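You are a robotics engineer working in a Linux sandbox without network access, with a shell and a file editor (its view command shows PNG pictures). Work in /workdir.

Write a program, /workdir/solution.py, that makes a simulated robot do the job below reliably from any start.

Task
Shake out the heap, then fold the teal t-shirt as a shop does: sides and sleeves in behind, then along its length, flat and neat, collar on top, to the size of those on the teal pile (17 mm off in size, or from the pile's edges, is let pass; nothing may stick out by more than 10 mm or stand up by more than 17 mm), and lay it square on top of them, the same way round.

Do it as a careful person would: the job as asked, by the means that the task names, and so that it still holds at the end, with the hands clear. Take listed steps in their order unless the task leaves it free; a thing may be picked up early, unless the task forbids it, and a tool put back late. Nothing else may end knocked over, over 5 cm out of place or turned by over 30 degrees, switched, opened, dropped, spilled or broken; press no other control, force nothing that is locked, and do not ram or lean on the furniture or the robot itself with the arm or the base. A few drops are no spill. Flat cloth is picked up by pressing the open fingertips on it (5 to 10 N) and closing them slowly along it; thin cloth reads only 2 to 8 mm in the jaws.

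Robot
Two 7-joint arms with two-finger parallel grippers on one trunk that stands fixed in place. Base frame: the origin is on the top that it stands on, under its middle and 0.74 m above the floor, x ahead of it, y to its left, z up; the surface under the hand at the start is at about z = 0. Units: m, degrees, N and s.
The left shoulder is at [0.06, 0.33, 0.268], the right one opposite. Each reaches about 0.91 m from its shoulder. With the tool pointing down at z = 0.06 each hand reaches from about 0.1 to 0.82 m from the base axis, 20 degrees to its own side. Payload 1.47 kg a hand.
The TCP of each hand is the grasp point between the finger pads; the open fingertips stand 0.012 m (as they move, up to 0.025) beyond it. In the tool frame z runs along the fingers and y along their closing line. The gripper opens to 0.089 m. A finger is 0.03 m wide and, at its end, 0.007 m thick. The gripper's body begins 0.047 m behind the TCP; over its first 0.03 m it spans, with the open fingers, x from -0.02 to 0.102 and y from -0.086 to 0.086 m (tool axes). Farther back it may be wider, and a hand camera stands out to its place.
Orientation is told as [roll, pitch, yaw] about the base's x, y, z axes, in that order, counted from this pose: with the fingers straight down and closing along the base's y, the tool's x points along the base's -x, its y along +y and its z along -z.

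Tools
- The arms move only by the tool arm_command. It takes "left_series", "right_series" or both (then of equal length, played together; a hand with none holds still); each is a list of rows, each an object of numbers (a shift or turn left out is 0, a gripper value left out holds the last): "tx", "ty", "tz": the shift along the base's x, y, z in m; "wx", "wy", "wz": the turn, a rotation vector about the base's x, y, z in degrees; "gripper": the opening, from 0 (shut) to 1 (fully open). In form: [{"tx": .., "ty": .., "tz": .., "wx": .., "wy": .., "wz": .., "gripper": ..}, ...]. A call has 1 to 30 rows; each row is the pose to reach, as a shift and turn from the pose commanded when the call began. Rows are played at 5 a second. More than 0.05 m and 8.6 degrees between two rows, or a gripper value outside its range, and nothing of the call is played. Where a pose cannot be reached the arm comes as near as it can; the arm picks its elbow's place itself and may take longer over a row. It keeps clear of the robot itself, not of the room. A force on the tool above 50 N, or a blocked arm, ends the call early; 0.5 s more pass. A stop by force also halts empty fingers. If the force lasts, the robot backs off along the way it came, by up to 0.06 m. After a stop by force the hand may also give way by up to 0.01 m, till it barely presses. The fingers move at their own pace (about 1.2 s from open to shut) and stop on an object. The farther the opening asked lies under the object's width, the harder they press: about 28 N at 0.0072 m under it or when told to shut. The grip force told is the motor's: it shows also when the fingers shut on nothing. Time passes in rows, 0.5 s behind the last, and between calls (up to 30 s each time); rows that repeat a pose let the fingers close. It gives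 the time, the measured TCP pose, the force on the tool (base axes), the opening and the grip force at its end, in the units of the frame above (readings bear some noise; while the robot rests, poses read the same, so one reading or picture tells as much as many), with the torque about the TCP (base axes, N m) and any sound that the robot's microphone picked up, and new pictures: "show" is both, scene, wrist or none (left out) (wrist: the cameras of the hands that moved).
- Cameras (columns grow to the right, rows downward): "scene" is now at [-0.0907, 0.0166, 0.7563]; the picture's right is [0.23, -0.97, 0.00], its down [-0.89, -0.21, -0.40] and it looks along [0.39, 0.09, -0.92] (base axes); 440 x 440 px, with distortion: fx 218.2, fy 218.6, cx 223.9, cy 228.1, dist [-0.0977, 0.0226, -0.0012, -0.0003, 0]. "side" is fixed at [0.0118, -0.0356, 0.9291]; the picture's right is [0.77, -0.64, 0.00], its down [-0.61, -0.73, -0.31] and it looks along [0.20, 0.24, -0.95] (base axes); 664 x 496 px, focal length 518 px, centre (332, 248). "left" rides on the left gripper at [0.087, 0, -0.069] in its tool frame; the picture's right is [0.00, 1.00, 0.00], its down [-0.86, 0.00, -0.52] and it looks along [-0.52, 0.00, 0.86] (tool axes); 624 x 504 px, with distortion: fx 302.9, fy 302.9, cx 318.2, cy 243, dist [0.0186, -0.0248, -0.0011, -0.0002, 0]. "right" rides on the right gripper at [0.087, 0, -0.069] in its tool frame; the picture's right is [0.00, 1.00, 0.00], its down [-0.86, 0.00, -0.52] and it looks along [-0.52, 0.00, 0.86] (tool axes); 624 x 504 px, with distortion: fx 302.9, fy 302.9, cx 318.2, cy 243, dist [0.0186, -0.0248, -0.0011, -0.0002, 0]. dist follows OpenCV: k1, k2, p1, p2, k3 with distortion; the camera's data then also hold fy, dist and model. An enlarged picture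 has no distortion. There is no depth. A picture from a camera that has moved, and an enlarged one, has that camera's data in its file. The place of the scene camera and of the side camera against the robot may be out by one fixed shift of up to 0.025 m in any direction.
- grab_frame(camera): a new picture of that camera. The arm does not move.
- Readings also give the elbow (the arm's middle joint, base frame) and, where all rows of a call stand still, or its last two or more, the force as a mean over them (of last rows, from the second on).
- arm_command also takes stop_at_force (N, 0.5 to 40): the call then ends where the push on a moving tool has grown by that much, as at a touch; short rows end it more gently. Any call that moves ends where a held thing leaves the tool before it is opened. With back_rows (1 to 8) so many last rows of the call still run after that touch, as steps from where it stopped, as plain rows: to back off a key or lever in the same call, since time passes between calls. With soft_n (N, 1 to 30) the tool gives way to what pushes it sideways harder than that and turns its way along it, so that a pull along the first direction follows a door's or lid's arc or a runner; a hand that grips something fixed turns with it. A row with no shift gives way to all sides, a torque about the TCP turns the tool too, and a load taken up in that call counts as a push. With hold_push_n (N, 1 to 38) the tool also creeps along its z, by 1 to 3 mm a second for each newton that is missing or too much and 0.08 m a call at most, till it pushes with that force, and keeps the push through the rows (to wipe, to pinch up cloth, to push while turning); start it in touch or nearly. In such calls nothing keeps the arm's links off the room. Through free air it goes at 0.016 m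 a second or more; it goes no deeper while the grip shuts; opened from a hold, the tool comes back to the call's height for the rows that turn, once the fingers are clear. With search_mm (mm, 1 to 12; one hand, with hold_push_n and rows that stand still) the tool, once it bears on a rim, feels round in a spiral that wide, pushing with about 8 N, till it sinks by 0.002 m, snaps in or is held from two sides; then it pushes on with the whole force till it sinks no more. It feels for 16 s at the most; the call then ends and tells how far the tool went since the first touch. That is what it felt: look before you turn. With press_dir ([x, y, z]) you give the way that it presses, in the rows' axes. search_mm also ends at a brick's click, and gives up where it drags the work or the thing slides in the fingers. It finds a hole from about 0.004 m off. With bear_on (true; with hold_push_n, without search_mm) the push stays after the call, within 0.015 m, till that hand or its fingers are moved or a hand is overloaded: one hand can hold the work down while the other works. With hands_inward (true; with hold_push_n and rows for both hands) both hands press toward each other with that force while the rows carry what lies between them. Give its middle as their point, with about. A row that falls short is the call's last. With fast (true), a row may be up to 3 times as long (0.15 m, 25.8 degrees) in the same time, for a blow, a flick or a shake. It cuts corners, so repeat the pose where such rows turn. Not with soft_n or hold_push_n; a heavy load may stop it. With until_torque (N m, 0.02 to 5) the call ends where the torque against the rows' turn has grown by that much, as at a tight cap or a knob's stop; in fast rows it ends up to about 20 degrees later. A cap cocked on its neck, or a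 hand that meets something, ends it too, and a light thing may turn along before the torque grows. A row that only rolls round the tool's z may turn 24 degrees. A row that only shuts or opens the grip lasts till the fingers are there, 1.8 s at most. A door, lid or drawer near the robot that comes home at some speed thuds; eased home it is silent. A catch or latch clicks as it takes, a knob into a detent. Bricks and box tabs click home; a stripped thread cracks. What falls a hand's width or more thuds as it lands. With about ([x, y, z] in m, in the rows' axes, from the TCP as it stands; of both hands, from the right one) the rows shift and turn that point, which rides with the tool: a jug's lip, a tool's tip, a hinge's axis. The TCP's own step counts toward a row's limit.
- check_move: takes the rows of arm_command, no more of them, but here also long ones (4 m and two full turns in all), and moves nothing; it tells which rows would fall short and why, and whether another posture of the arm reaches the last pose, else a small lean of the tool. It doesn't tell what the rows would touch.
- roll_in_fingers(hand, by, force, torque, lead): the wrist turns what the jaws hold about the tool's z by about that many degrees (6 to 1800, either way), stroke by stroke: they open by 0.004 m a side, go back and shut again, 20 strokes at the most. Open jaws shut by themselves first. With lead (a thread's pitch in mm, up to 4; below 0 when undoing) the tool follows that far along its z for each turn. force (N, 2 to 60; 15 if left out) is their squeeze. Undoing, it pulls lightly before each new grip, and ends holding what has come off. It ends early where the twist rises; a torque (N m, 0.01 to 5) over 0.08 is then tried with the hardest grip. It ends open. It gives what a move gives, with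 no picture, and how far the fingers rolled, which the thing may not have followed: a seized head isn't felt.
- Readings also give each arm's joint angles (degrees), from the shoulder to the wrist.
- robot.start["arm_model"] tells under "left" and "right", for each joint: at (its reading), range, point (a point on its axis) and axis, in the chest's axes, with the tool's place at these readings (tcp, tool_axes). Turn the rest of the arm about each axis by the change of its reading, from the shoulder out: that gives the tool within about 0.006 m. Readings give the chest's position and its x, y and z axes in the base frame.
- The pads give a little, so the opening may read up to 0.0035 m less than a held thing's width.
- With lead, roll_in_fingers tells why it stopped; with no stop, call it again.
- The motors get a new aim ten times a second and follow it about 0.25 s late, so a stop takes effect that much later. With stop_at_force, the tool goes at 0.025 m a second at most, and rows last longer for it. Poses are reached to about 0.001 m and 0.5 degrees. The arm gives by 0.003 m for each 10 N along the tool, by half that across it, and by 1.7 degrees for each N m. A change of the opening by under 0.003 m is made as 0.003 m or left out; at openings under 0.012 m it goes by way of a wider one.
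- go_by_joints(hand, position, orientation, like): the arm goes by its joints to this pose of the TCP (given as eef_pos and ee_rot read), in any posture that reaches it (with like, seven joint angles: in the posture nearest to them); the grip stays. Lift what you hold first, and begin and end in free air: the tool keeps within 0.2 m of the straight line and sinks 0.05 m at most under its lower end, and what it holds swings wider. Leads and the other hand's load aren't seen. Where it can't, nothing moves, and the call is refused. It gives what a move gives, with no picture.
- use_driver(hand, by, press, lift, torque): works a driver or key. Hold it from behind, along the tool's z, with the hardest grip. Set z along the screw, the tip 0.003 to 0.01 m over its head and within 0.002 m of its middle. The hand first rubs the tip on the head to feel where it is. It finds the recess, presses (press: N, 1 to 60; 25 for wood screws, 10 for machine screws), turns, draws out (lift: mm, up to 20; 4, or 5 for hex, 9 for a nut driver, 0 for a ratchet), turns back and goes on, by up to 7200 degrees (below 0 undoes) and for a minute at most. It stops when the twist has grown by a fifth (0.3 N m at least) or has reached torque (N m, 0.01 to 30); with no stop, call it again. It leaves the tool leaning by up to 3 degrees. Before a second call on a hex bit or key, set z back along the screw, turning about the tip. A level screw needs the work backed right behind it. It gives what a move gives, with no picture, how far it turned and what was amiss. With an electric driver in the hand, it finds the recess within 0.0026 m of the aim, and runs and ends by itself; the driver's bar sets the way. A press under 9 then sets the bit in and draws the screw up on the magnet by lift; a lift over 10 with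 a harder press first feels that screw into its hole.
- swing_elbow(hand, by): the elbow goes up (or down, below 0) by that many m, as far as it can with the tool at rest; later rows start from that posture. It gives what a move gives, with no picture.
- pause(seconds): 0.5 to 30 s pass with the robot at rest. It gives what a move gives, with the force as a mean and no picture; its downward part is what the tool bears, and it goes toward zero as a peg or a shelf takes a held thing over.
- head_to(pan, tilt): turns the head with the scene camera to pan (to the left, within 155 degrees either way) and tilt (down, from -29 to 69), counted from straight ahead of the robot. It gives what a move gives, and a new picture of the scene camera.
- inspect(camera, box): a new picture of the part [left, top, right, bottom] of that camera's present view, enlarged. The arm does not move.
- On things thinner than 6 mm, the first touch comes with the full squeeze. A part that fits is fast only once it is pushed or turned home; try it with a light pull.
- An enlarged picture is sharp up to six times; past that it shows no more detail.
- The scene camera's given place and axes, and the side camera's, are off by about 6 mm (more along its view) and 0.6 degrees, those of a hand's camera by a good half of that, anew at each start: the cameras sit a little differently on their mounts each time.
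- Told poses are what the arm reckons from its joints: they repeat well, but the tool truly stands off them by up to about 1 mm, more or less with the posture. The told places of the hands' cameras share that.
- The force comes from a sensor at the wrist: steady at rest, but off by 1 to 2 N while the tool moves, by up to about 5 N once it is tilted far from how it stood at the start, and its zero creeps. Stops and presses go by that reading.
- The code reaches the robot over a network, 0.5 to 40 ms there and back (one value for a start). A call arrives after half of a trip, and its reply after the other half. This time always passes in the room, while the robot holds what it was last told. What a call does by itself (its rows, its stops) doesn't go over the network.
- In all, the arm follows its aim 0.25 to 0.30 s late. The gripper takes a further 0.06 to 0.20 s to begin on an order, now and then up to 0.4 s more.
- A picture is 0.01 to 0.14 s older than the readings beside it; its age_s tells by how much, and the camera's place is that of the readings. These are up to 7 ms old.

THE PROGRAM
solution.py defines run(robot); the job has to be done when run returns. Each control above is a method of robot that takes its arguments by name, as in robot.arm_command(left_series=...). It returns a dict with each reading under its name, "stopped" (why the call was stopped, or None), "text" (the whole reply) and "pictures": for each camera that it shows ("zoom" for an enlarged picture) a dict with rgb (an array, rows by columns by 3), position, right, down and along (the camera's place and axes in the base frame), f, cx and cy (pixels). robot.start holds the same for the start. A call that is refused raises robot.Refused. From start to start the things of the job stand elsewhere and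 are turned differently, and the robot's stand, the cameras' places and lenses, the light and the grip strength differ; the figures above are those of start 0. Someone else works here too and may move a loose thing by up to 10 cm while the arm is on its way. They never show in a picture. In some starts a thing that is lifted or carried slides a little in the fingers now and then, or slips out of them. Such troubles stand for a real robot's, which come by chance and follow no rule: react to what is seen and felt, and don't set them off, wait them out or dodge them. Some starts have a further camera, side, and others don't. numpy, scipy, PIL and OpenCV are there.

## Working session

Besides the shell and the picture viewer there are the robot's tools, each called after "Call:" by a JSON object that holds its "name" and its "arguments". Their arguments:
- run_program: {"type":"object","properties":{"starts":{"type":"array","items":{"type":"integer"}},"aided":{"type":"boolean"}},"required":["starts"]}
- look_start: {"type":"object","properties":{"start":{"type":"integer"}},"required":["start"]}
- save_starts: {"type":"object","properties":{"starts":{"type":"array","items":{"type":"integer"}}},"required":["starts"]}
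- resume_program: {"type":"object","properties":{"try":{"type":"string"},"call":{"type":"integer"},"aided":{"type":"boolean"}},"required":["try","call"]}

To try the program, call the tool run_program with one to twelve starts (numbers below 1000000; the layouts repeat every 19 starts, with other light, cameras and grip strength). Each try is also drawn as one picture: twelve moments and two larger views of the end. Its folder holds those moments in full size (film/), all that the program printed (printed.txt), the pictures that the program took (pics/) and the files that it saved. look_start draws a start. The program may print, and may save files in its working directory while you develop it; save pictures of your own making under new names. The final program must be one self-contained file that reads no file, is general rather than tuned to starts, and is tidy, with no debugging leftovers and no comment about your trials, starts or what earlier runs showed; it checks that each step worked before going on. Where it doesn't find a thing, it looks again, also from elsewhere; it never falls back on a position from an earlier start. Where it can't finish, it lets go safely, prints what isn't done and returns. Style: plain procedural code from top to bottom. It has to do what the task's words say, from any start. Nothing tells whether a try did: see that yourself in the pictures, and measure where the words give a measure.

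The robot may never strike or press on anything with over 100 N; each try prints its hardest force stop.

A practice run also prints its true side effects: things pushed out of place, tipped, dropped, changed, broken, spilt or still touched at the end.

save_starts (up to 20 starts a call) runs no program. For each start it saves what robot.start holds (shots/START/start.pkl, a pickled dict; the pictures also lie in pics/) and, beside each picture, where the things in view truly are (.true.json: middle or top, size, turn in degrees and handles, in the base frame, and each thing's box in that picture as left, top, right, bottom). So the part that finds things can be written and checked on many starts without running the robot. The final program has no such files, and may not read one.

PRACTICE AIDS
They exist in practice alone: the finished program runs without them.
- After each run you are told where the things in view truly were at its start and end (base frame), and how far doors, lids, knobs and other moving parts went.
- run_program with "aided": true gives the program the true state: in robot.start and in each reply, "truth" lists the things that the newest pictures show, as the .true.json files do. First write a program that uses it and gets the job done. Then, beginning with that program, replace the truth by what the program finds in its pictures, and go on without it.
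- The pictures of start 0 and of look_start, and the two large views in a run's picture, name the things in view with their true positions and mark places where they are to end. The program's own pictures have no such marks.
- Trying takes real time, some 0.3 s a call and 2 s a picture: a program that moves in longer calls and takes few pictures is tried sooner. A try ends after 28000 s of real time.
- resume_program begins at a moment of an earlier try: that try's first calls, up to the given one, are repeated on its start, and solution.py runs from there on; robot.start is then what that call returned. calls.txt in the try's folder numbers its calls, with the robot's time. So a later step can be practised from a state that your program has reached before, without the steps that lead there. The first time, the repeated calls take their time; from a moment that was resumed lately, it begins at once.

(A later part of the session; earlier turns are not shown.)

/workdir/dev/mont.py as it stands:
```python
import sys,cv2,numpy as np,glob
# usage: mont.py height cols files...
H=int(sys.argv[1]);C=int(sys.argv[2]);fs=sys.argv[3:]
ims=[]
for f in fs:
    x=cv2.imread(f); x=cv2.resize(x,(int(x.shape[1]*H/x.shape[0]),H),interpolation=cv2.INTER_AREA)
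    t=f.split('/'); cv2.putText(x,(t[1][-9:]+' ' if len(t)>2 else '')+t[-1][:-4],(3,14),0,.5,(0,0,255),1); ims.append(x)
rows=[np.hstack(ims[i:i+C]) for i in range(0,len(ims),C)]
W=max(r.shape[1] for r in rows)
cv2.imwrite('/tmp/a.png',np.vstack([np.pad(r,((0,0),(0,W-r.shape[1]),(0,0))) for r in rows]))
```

View /tmp/a.png

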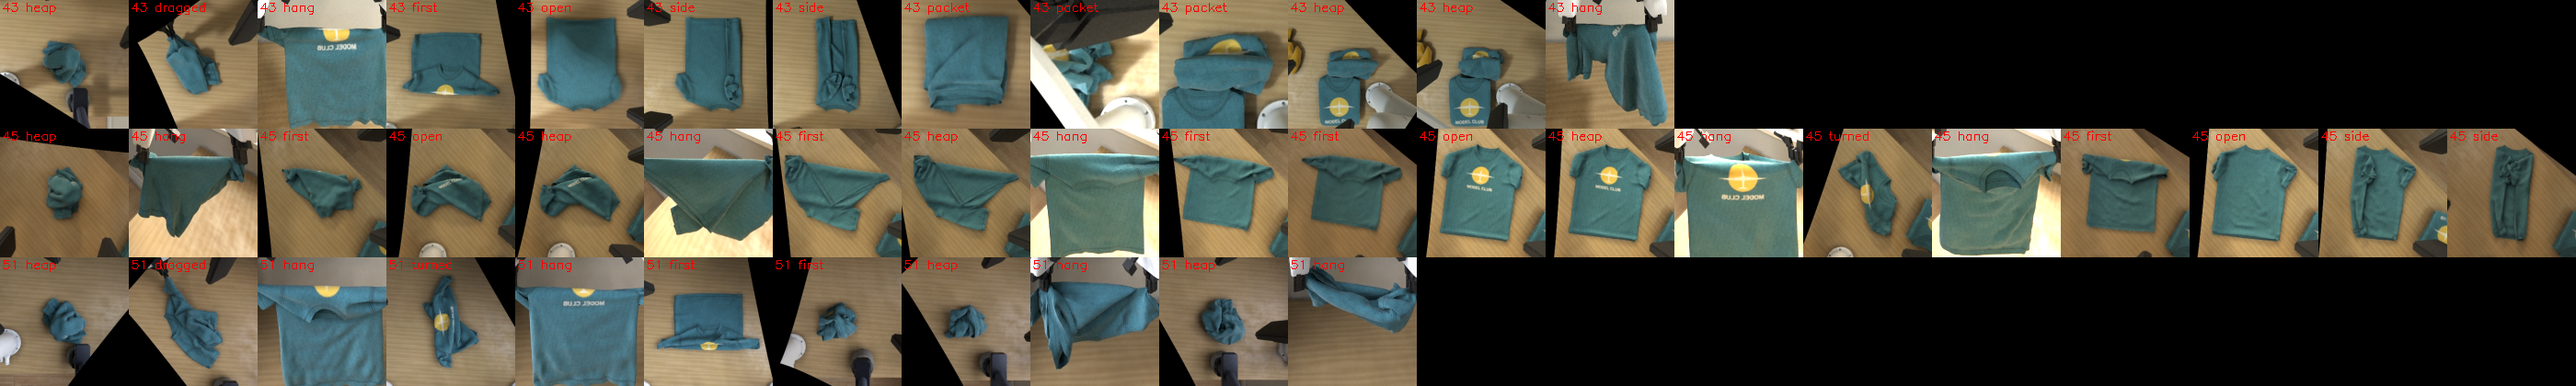

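```bash
cd /workdir && grep -vE "truth|press|mount|edge|elbow" runs/036_start45/log.txt | cut -c1-230; echo; grep -A12 "== carry" runs/036_start41/log.txt | cut -c1-330;  grep -A12 "== carry" runs/032_start3/log.txt | cut -c1-330; cat dev/e5.py
```

```text
clutter 40 [-0.14 -0.15] [ 5.55111512e-16 -6.00000000e-02]
shirt [array([ 0.24, -0.1 ]), array([0.5 , 0.28])] [np.True_, np.False_]
clutter 58 [-0.12 -0.17] [-0.01 -0.1 ]
pile {'centre': [0.221, -0.097], 'up': [-0.91, 0.414], 'length': 0.224, 'width': 0.18, 'top': 0.04} 155.5
relief pile median 0.034 p95 0.041 p99.5 0.043
gauged {'centre': [0.22, -0.097], 'up': [-0.911, 0.413], 'length': 0.228, 'width': 0.182, 'top': 0.034} 155.6
work place [0.45 0.22] -10 -0.12
== spread 20.2
both ends: room 0.022 {'right': [0.38, 0.31, 0.0, 11.17, 19.62, 3.88], 'left': [0.59, 0.26, 0.0, -7.99, 0.0, 0.0]}
pinched t 38.6 | r [0.388, 0.312, 0.032] F4.7 gap 0.0035 q[57, 57, 14, 67, -39, 49, 77] | l [0.591, 0.261, 0.03] F7.3 gap 0.0038 q[27, 30, -21, 112, 16, 39, -12]
      tight 41.2 [array([0.01, 0.  ]), array([0.01, 0.  ])]
stretch 0.16 2.3
lettering 0.01
      tight 49.0 [array([0.023, 0.001]), array([0.162, 0.154])]
laid t 58.2 | l [0.586, 0.352, 0.033] F5.5 gap 0.0032 q[-8, 27, 5, 115, -3, 37, 85] | r [0.531, 0.052, 0.035] F6.5 gap 0.0032 q[12, 45, 33, 92, -29, 51, -48]
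== lay_by_hem 60.5
hem 0.302 [[0.494, 0.332], [0.396, 0.046]] area 0.0486
hem room 0.025 {'left': [0.501, 0.309, 0.002, 71.086, 0.0, 0.0], 'right': [0.416, 0.061, 0.002, 71.086, 0.0, 0.0]}
pinched t 74.3 | l [0.502, 0.31, 0.03] F7.5 gap 0.0028 q[-9, 16, 11, 134, -6, 29, 78] | r [0.417, 0.062, 0.029] F6.1 gap 0.0024 q[17, 32, 31, 113, -25, 40, -6]
laid t 84.2 | l [0.275, 0.384, 0.034] F0.8 gap 0.0024 q[-18, -10, 4, 164, 2, 41, 63] | r [0.229, 0.118, 0.031] F1.4 gap 0.0024 q[30, 26, 38, 125, -28, 36, 9]
== check_open 87.4
open -7 [0.277 0.253] width 0.273 lengths [0.149 0.144] 0.199 sleeves [ 0.183 -0.183] area 0.0547
!! Spoilt the shirt does not lie open
== spread 90.0
both ends: room 0.025 {'left': [0.38, 0.41, 0.0, 81.58, 0.0, 0.0], 'right': [0.32, 0.08, 0.0, 77.83, 0.0, 0.0]}
pinched t 102.0 | l [0.377, 0.409, 0.03] F5.6 gap 0.0035 q[-19, -1, 5, 158, 0, 22, 67] | r [0.316, 0.078, 0.027] F4.5 gap 0.0035 q[20, 26, 37, 125, -27, 35, 0]
stretch 0.249 3.0
lettering 0.01
laid t 116.1 | l [0.601, 0.44, 0.031] F0.5 gap 0.0032 q[-15, 31, 3, 109, -2, 39, 72] | r [0.516, -0.038, 0.03] F1.3 gap 0.0024 q[0, 35, 34, 110, -29, 43, -26]
== lay_by_hem 117.4
hem 0.234 [[0.324, 0.344], [0.258, 0.12]] area 0.0943
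!! Spoilt the hem does not lie open
== spread 120.5
both ends: room 0.025 {'right': [0.27, 0.15, 0.0, 16.36, 0.0, 0.0], 'left': [0.59, 0.43, 0.0, 54.54, 0.0, 0.0]}
pinched t 132.9 | r [0.27, 0.156, 0.027] F5.0 gap 0.0024 q[37, 32, 31, 113, -25, 40, 68] | l [0.596, 0.431, 0.03] F6.6 gap 0.0038 q[-15, 30, 5, 110, -4, 39, 47]
stretch 0.25 3.4
lettering 0.03
      tight 141.4 [array([0.026, 0.001]), array([0.2  , 0.068])]
laid t 146.2 | l [0.602, 0.441, 0.032] F3.4 gap 0.0035 q[-12, 31, 1, 108, 0, 40, 83] | r [0.515, -0.038, 0.031] F0.7 gap 0.0024 q[3, 34, 31, 110, -26, 42, -6]
== lay_by_hem 147.6
hem 0.303 [[0.32, 0.423], [0.264, 0.125]] area 0.1031
hem room 0.025 {'left': [0.33, 0.401, 0.002, 79.357, -1.847, -9.828], 'right': [0.282, 0.142, 0.002, 79.357, 0.0, 0.0]}
pinched t 169.2 | l [0.33, 0.391, 0.03] F5.3 gap 0.0038 q[-26, -7, 11, 163, 21, 29, 44] | r [0.283, 0.143, 0.028] F3.4 gap 0.0046 q[58, 27, 6, 116, -4, 35, -11]
laid t 177.8 | l [0.275, 0.384, 0.033] F0.4 gap 0.0035 q[-33, -11, 20, 164, 7, 41, 60] | r [0.229, 0.117, 0.032] F1.9 gap 0.0035 q[63, 20, 5, 126, -3, 32, -8]
== check_open 180.3
open -7 [0.22  0.257] width 0.316 lengths [0.403 0.403] 0.428 sleeves [ 0.191 -0.184] area 0.1335
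!! Spoilt the shirt lies face up
== spread 183.0
both ends: room 0.025 {'left': [0.59, 0.38, 0.0, 44.08, 0.0, 0.0], 'right': [0.53, 0.04, 0.0, 121.22, 0.0, 0.0]}
pinched t 192.4 | l [0.589, 0.384, 0.029] F7.2 gap 0.0046 q[-15, 28, 9, 114, -7, 37, 43] | r [0.535, 0.044, 0.029] F4.7 gap 0.0046 q[38, 39, 0, 94, 0, 45, -83]
stretch 0.192 2.9
lettering 0.72
change hands: room 0.016 ('left', 'right') {'left': [0.58, 0.21, 0.01, -13.11, 0.0, -0.0], 'right': [0.2, 0.11, 0.01, 72.92, 0.0, 0.0]} 199.1
both ends: room 0.025 {'right': [0.55, 0.21, 0.0, 1.55, 19.99, 0.54], 'left': [0.19, 0.12, 0.0, 27.06, -26.72, -13.65]}
pinched t 218.7 | r [0.561, 0.213, 0.031] F4.9 gap 0.0038 q[52, 59, -2, 63, -17, 45, 60] | l [0.192, 0.116, 0.03] F7.5 gap 0.0028 q[6, -5, 34, 162, 46, 45, 28]
stretch 0.217 2.1
lettering 0.06
      tight 227.4 [array([0.026, 0.001]), array([0.181, 0.076])]
laid t 232.8 | l [0.594, 0.409, 0.03] F0.5 gap 0.0024 q[-2, 29, -6, 112, 5, 38, -99] | r [0.522, -0.006, 0.032] F2.7 gap 0.0035 q[40, 33, -6, 105, 5, 41, 92]
== lay_by_hem 235.1
hem 0.31 [[0.28, 0.388], [0.248, 0.08]] area 0.1061
hem room 0.025 {'left': [0.292, 0.367, 0.002, 84.068, -3.1, -29.839], 'right': [0.264, 0.099, 0.002, 84.068, 0.0, 0.0]}
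pinched t 249.8 | l [0.292, 0.367, 0.031] F6.2 gap 0.0046 q[-26, -5, -1, 162, 35, 45, 26] | r [0.266, 0.1, 0.028] F3.5 gap 0.0024 q[57, 20, 6, 127, -4, 31, -16]
laid t 258.6 | l [0.276, 0.388, 0.032] F0.5 gap 0.0028 q[-31, -10, 17, 164, 5, 41, 60] | r [0.229, 0.114, 0.031] F0.6 gap 0.0024 q[63, 20, 5, 127, -3, 32, -8]
== check_open 260.9
open -7 [0.218 0.258] width 0.316 lengths [0.408 0.405] 0.429 sleeves [ 0.196 -0.196] area 0.1339
neck 0.001
== fold_first_side 263.8
side [0.083 0.09 ] [0.075 0.073 0.073 0.071 0.093 0.101 0.083] other [0.156 0.158 0.191]
turn over: room 0.025 {'left': ([0.553, 0.403, 0.001, -7.4, 0.0, -0.0], [0.529, 0.212, 0.026, -7.4, 0.0, 0.0]), 'right': ([0.256, 0.407, 0.001, 122.6, -16.163, 25.274], [0.239, 0.275, 0.016, 122.6, 0.0, 0.0])}
pinched t 274.0 | l [0.554, 0.403, 0.028] F6.5 gap 0.0028 q[-15, 24, 7, 121, -4, 34, -12] | r [0.256, 0.409, 0.031] F6.8 gap 0.0 q[60, 64, 17, 60, 14, 39, -66]
pinched t 285.3 | r [0.258, 0.405, 0.03] F6.6 gap 0.0038 q[61, 63, 15, 62, 16, 38, -68]
over t 288.8 | l [0.531, 0.228, 0.043] F0.2 gap 0.0028 q[-1, 20, 13, 125, -7, 35, 10] | r [0.242, 0.291, 0.034] F2.3 gap 0.0035 q[73, 47, 0, 80, 0, 52, -48]
side [0.083 0.09 ] [-0.027 -0.013 -0.001  0.005  0.004  0.003  0.001] other [0.146 0.152 0.189]
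== fold_second_side 298.2
side [0.098 0.088] [0.049 0.054 0.058 0.061 0.069 0.102 0.091] other [0.056 0.092 0.093]
turn over: room 0.025 {'left': ([0.519, 0.032, 0.001, -7.4, 0.0, 0.0], [0.544, 0.227, 0.026, -7.4, 0.0, 0.0]), 'right': ([0.222, 0.116, 0.001, -7.4, 0.0, 0.0], [0.232, 0.195, 0.016, -7.4, 0.0, 0.0])}
pinched t 305.6 | l [0.52, 0.032, 0.031] F6.6 gap 0.0024 q[14, 32, 19, 109, -16, 40, 36] | r [0.223, 0.119, 0.028] F6.5 gap 0.0035 q[85, 21, -15, 127, 10, 31, 70]
over t 308.6 | l [0.542, 0.211, 0.043] F0.6 gap 0.0024 q[-4, 22, 18, 122, -12, 36, 15] | r [0.23, 0.18, 0.034] F2.2 gap 0.0035 q[84, 29, -13, 112, 10, 39, 71]
side [0.098 0.088] [ 0.003  0.003  0.002  0.001 -0.     0.002  0.002] other [0.046 0.084 0.086]
== fold_length 318.8
strip widths [0.151 0.172 0.178 0.175 0.176 0.174] middles [-0.007  0.005  0.008  0.008  0.006  0.004] length 0.428 all 0.182 2.0
turn over: room -0.011 {'left': ([0.235, 0.296, 0.001, -95.4, 2.209, -40.387], [0.618, 0.26, 0.018, -95.4, -3.765, -39.822]), 'right': ([0.219, 0.165, 0.001, 84.6, 5.973, -0.565], [0.609, 0.128, 0.018, 84.6, 0.0, 0.0])}
!! Spoilt the hem is out of reach
end t 322.5 | l [0.376, 0.512, 0.225] F0.0 gap 0.0889 q[-30, -23, 1, 141, 0, 57, 0] | r [0.426, -0.348, 0.225] F0.3 gap 0.0889 q[1, -23, -4, 141, -2, 56, 1]

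== carry 275.1
carry 0.025 {'left': ([0.388, 0.069, 0.001, 91.106, 0.193, -9.998], [0.414, 0.436, 0.065, 56.644, 7.136, -34.628]), 'right': ([0.39, -0.063, 0.001, 91.106, -0.579, 29.994], [0.338, 0.321, 0.065, 56.644, 29.129, -1.217])}
   press {'l': (10.3, 0.001), 'r': (9.7, 0.001)}
   press {'l': (6.9, 0.0031), 'r': (7.2, 0.0028)}
pinched t 284.8 | l [0.39, 0.056, 0.034] F10.4 gap 0.008 q[-9, 15, 44, 143, -8, 19, 132] | r [0.391, -0.062, 0.036] F9.6 gap 0.0071 q[33, 10, 0, 143, 72, 26, -124]
down t 292.8 | l [0.423, 0.426, 0.09] F0.3 gap 0.0068 q[-37, 4, 6, 139, 40, 55, -3] | r [0.355, 0.319, 0.09] F0.3 gap 0.0065 q[77, 52, -7, 67, -28, 54, 32]
   >> 295.5 stopped in row 7 (left hand): the arm was blocked (arm near the other arm); the commanded pose is now the measured one [([0.1211, 0.3711, 0.556], [0.4188, 0.4293, 0.0918]), ([0.121, -0.0719, 0.403], [0.3493, 0.3229, 0.0918])]
!! Halt an arm was stopped
      elbow right 301.9 [0.043 0.061 0.079] [0.033 0.017 0.006]
      elbow right 303.4 [0.    0.007 0.016] [0.075 0.07  0.068]
== neaten 304.4
    truth {'centre': [0.458, 0.322, 0.058], 'corners': [[0.333, 0.309, 0.063], [0.512, 0.189, 0.044], [0.602, 0.329, 0.041], [0.436, 0.445, 0.073]], 'top_z': 0.081, 'lies_open': 0.28, 'neck': [0.558, 0.252, 0.041]}
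    truth pile [0.464, 0.318, 0.031] -124.0
== carry 298.2
carry 0.024 {'left': ([0.392, 0.075, 0.001, 90.319, 0.167, -30.0], [0.301, 0.452, 0.073, 56.046, -16.756, -24.885]), 'right': ([0.393, -0.053, 0.001, 90.319, -0.111, 20.0], [0.226, 0.341, 0.073, 56.046, 2.793, 4.147])}
   press {'l': (10.6, 0.001), 'r': (9.2, 0.001)}
   press {'l': (7.0, 0.0033), 'r': (4.9, 0.0025)}
pinched t 308.3 | l [0.394, 0.073, 0.036] F10.4 gap 0.0032 q[-6, 12, 39, 145, 65, 18, 59] | r [0.396, -0.046, 0.035] F7.4 gap 0.006 q[30, 12, 8, 142, 48, 18, -96]
   press {'l': (7.2, 0.001)}
pinched t 313.4 | l [0.391, 0.072, 0.035] F12.3 gap 0.0088 q[-6, 12, 39, 145, 66, 19, 58]
down t 321.3 | l [0.317, 0.44, 0.098] F-0.1 gap 0.008 q[-31, -1, -1, 142, 12, 67, 16] | r [0.247, 0.336, 0.095] F0.8 gap 0.0056 q[67, 48, 11, 69, -12, 57, 25]
   >> 323.9 stopped in row 7 (left hand): the arm was blocked (arm near the other arm); the commanded pose is now the measured one [([0.0939, 0.353, 0.5628], [0.312, 0.4439, 0.099]), ([0.1459, -0.0901, 0.4209], [0.2408, 0.3395, 0.0961])]
!! Halt an arm was stopped
end t 333.1 | l [0.376, 0.513, 0.225] F0.0 gap 0.0888 q[-29, -23, 0, 141, 0, 56, 0] | r [0.426, -0.35, 0.225] F-0.3 gap 0.0888 q[15, -24, -16, 141, -8, 57, 7]
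import numpy as np, pickle, sys, time
g={}; exec(open('/workdir/solution.py').read(),g); globals().update(g); g['log']=lambda *a:0
np.set_printoptions(precision=3,suppress=True)
EA=[(unit(a),o,w) for a,o,w in ((0.,.72,'back'),(180.,.08,False),(-90.,.46,'end'))]
EB=[(unit(a),o,w) for a,o,w in ((45,1.05,'end'),(135,.41,'back'),(-135,.35,False),(-45,.4,False))]
PILES={0:((.129,.545),-15),3:((.089,.508),-5),9:((.147,.539),19),10:((.14,.526),-6),11:((.098,.528),-27),12:((.135,.53),0),14:((.134,.551),-4),15:((.132,.504),6),16:((.104,.534),31),5:((.044,.517),0),6:((.094,.557),-8),13:((.097,.555),16),17:((.198,.565),2),18:((.119,.527),-28),
 1:((.264,-.012),154),2:((.222,-.096),149),4:((.273,-.025),145),7:((.219,-.092),155),8:((.258,-.039),120)}
def setup(k):
    c,a=PILES[k]; A=c[1]>.3
    S['edges']=EA if A else EB; S['sign']=-1 if A else 1
    S['pile']=dict(centre=np.array(c),up=unit(float(a)),length=.229,width=.189,top=.04)
    S['clutter']=norm(ROOM-[.28,.79])-.08 if A else np.ones(ROOM.shape[:2])
    return (np.array([.41,0]),unit(180.)) if A else (np.array([.49,.272]),unit(-10.))
if __name__=='__main__':
  for k in map(int,sys.argv[1:]):
    fold,e=setup(k); t=time.time(); c,a=S['pile']['centre'],angle(S['pile']['up'])
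    goal,turn=landing(fold,e,.228)
    r0=carrying_way(fold,e,.228,c,unit(a))[0]; r=carrying_way(fold,e,.228,goal,unit(a+turn))[0]
    f=pushing_way(SIDES,(c,a),goal,turn); b=pushing_way(LADEN_SIDES,(goal,a+turn),c,-turn)
    print(k,'home room %.3f'%r0,goal,turn,'carry %.3f'%r,'fwd %.3f %s'%f[:2],None if f[2] is None else f[2][1],'back %.3f %s'%b[:2],'margins',[round(float(steering(s,(c,a),goal,turn)[2])) for s in SIDES],max((round(float(steering(s,(goal,a+turn),c,-turn)[2])),s) for s in LADEN_SIDES),'%.1fs'%(time.time()-t))
```

```bash
cd /workdir && python3 dev/mont.py 400 3 runs/036_start45/m0[2-5]*.png runs/036_start45/m06*.png runs/036_start45/m1[89]*.png; ls runs/036_start45/*.png; grep -h "^carry\|^turn over: room\|^hem room\|^both ends\|^change hands\|^draw\|tight\|travel room" runs/036_start*/log.txt | cut -c1-28 | sort | uniq -c | sort -k2 | awk '{printf "%s; ", $0} END {print ""}' | sed 's/  */ /g'
```

```text
runs/036_start45/film.png
runs/036_start45/m01_search.png
runs/036_start45/m02_rpile.png
runs/036_start45/m03_heap.png
runs/036_start45/m04_hang.png
runs/036_start45/m05_first.png
runs/036_start45/m06_open.png
runs/036_start45/m07_heap.png
runs/036_start45/m08_hang.png
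runs/036_start45/m09_first.png
runs/036_start45/m10_heap.png
runs/036_start45/m11_hang.png
runs/036_start45/m12_first.png
runs/036_start45/m13_first.png
runs/036_start45/m14_open.png
runs/036_start45/m15_heap.png
runs/036_start45/m16_hang.png
runs/036_start45/m17_turned.png
runs/036_start45/m18_hang.png
runs/036_start45/m19_first.png
runs/036_start45/m20_open.png
runs/036_start45/m21_side.png
runs/036_start45/m22_side.png
 1 tight 141.4 [array([0.; 2 tight 210.3 [array([ 0; 1 tight 227.4 [array([0.; 1 tight 41.2 [array([0.0; 1 tight 49.0 [array([0.0; 1 tight 51.5 [array([0.0; 1 tight 86.0 [array([0.0; 1 travel room 0.005 2; 1 both ends: room -0.232 {'lef; 1 both ends: room -0.234 {'lef; 1 both ends: room -0.235 {'lef; 1 both ends: room -0.236 {'lef; 1 both ends: room -0.237 {'lef; 1 both ends: room -0.241 {'lef; 1 both ends: room 0.02 {'right; 2 both ends: room 0.021 {'left; 1 both ends: room 0.022 {'righ; 4 both ends: room 0.025 {'left; 9 both ends: room 0.025 {'righ; 1 carry -0.267 {'left': ([0.39; 1 carry 0.019 {'left': ([0.373; 1 carry 0.021 {'left': ([0.38,; 1 carry 0.022 {'left': ([0.476; 1 carry 0.024 {'left': ([0.398; 1 carry 0.025 {'left': ([0.388; 1 carry 0.025 {'left': ([0.453; 1 carry 0.025 {'left': ([0.477; 9 change hands: room 0.016 ('l; 1 draw left [0.49 0.254] 0.02; 1 draw left [0.491 0.267] 0.02; 1 draw left [0.492 0.265] 0.02; 1 draw left [0.493 0.267] 0.02; 1 draw left [0.495 0.261] 0.02; 1 draw left [0.498 0.252] 0.02; 1 hem room 0.025 {'left': [0.2; 4 hem room 0.025 {'left': [0.3; 3 hem room 0.025 {'left': [0.4; 4 hem room 0.025 {'left': [0.5; 1 turn over: room -0.011 {'lef; 1 turn over: room 0.006 {'left; 1 turn over: room 0.007 {'righ; 1 turn over: room 0.009 {'righ; 1 turn over: room 0.01 {'right; 1 turn over: room 0.011 {'righ; 1 turn over: room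 0.014 {'left; 1 turn over: room 0.015 {'righ; 1 turn over: room 0.017 {'left; 1 turn over: room 0.024 {'left; 12 turn over: room 0.025 {'left; 5 turn over: room 0.025 {'righ; 
```

View /tmp/a.png

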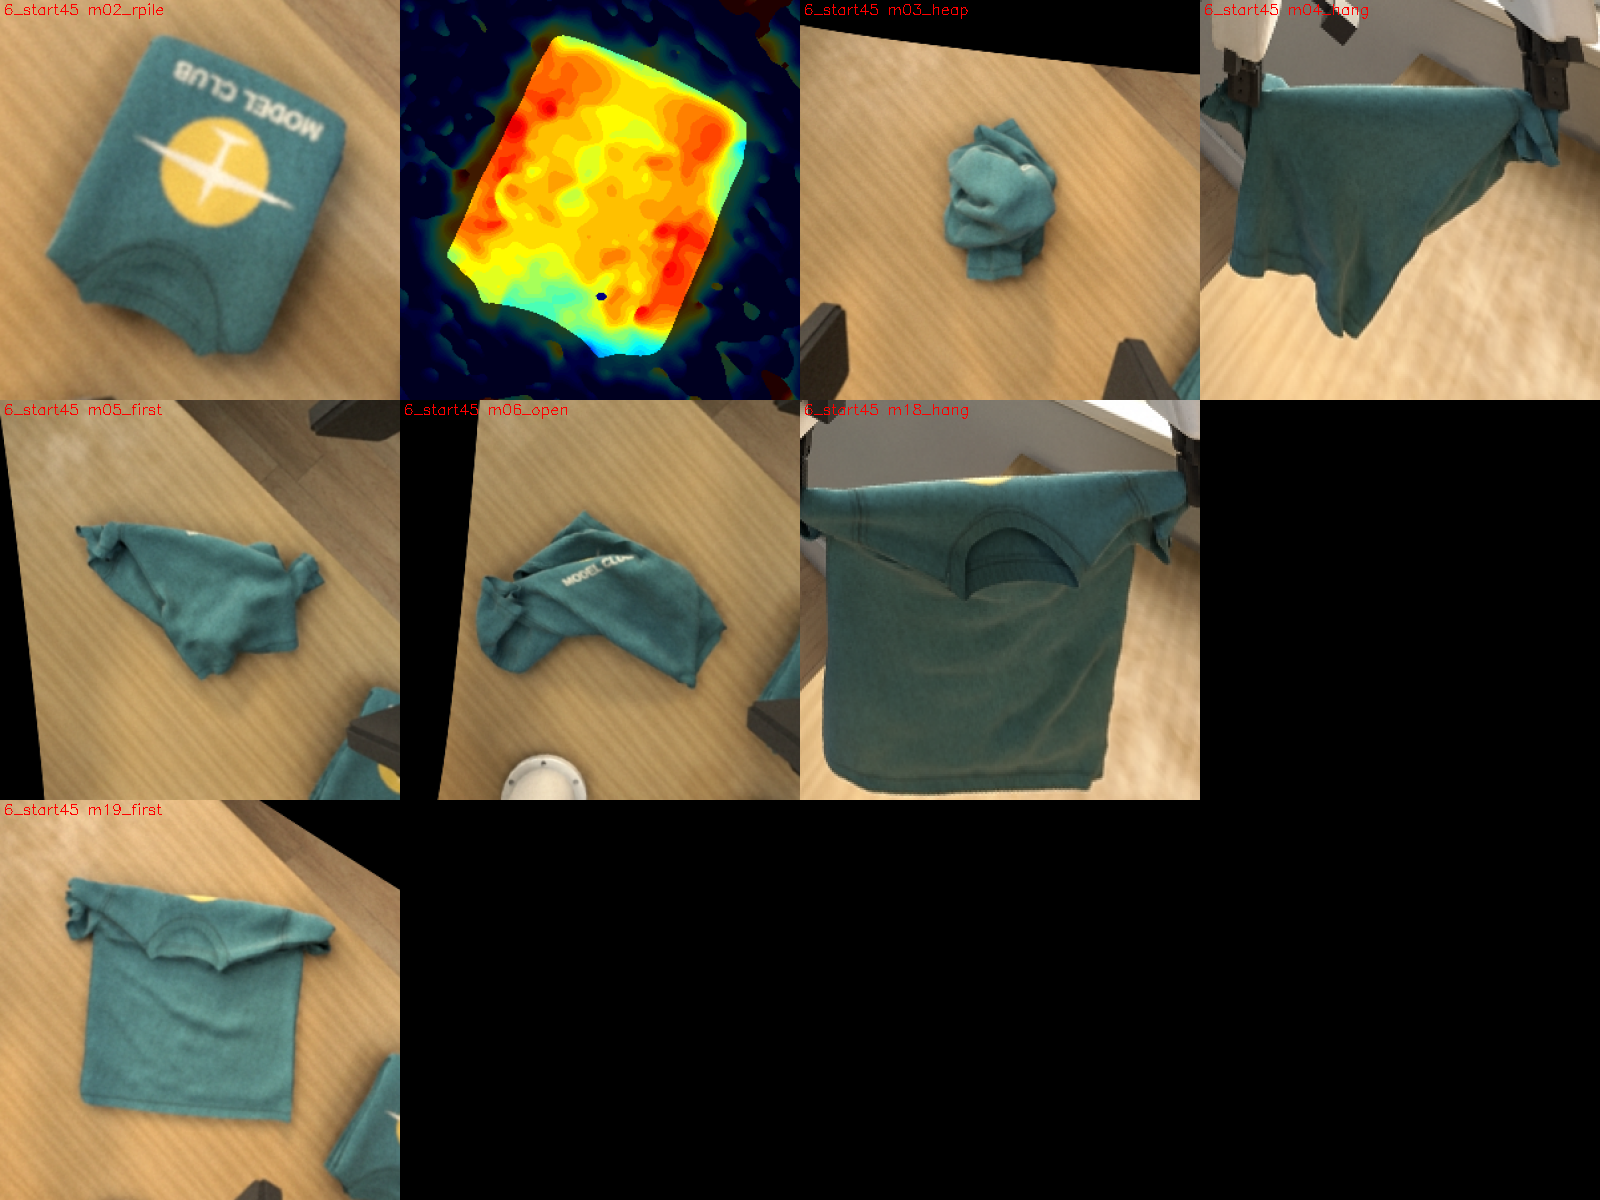

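```bash
cd /workdir && ls runs/036_start38/ runs/036_start38/film | head -60; grep -h "work place" runs/036_start*/log.txt; grep -h gauged runs/036_start*/log.txt | cut -c1-140; python3 dev/mont.py 420 4 $(for s in 38 41 52 48; do ls runs/036_start$s/pics/*.png | grep -v scene | tail -1; done)
```

```text
runs/036_start38/:
calls.txt
film
film.png
log.txt
m01_search.png
m02_rpile.png
m03_heap.png
m04_dragged.png
m05_hang.png
m06_first.png
m07_open.png
m08_side.png
m09_side.png
m10_packet.png
m11_search.png
m12_search.png
m13_rpile.png
m14_down.png
m15_rpiled.png
m16_rpiled.png
m17_rpiled.png
m18_search.png
pics
printed.txt
solution.py

runs/036_start38/film:
00_0s.png
01_12s.png
02_36s.png
03_60s.png
04_79s.png
05_97s.png
06_125s.png
07_149s.png
08_175s.png
09_227s.png
10_282s.png
11_317s.png
work place [0.37 0.  ] -180 -0.097
work place [0.45 0.24] -20 -0.126
work place [0.37 0.  ] -180 -0.097
work place [0.46 0.24] -20 -0.129
work place [0.39 0.  ] -180 -0.096
work place [0.45 0.22] -10 -0.12
work place [0.46 0.24] -20 -0.129
work place [0.37 0.  ] -180 -0.097
work place [0.39 0.  ] -180 -0.096
work place [0.39 0.  ] -180 -0.096
gauged {'centre': [0.133, 0.546], 'up': [0.969, -0.247], 'length': 0.228, 'width': 0.187, 'top': 0.034} -14.3
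gauged {'centre': [0.431, 0.351], 'up': [0.974, -0.228], 'length': 0.227, 'width': 0.185, 'top': 0.033} -13.2
gauged {'centre': [0.262, -0.013], 'up': [-0.904, 0.427], 'length': 0.229, 'width': 0.183, 'top': 0.032} 154.7
gauged {'centre': [0.262, -0.013], 'up': [-0.904, 0.428], 'length': 0.228, 'width': 0.182, 'top': 0.033} 154.7
gauged {'centre': [0.09, 0.512], 'up': [0.998, -0.068], 'length': 0.232, 'width': 0.183, 'top': 0.034} -3.9
gauged {'centre': [0.463, 0.321], 'up': [0.835, -0.55], 'length': 0.228, 'width': 0.179, 'top': 0.034} -33.4
gauged {'centre': [0.272, -0.028], 'up': [-0.822, 0.569], 'length': 0.227, 'width': 0.181, 'top': 0.033} 145.3
gauged {'centre': [0.272, -0.029], 'up': [-0.822, 0.569], 'length': 0.227, 'width': 0.182, 'top': 0.033} 145.3
gauged {'centre': [0.049, 0.511], 'up': [1.0, 0.01], 'length': 0.228, 'width': 0.196, 'top': 0.034} 0.6
gauged {'centre': [0.049, 0.51], 'up': [1.0, 0.011], 'length': 0.228, 'width': 0.192, 'top': 0.034} 0.6
gauged {'centre': [0.22, -0.097], 'up': [-0.911, 0.413], 'length': 0.228, 'width': 0.182, 'top': 0.034} 155.6
gauged {'centre': [0.256, -0.042], 'up': [-0.506, 0.863], 'length': 0.226, 'width': 0.182, 'top': 0.034} 120.4
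gauged {'centre': [0.256, -0.043], 'up': [-0.504, 0.864], 'length': 0.229, 'width': 0.183, 'top': 0.032} 120.3
gauged {'centre': [0.142, 0.528], 'up': [0.996, -0.088], 'length': 0.229, 'width': 0.191, 'top': 0.033} -5.1
gauged {'centre': [0.459, 0.314], 'up': [0.846, -0.534], 'length': 0.228, 'width': 0.186, 'top': 0.034} -32.3
gauged {'centre': [0.1, 0.555], 'up': [0.963, 0.269], 'length': 0.237, 'width': 0.187, 'top': 0.032} 15.6
gauged {'centre': [0.13, 0.553], 'up': [0.998, -0.064], 'length': 0.226, 'width': 0.19, 'top': 0.033} -3.7
gauged {'centre': [0.47, 0.297], 'up': [0.878, -0.479], 'length': 0.227, 'width': 0.185, 'top': 0.033} -28.6
```

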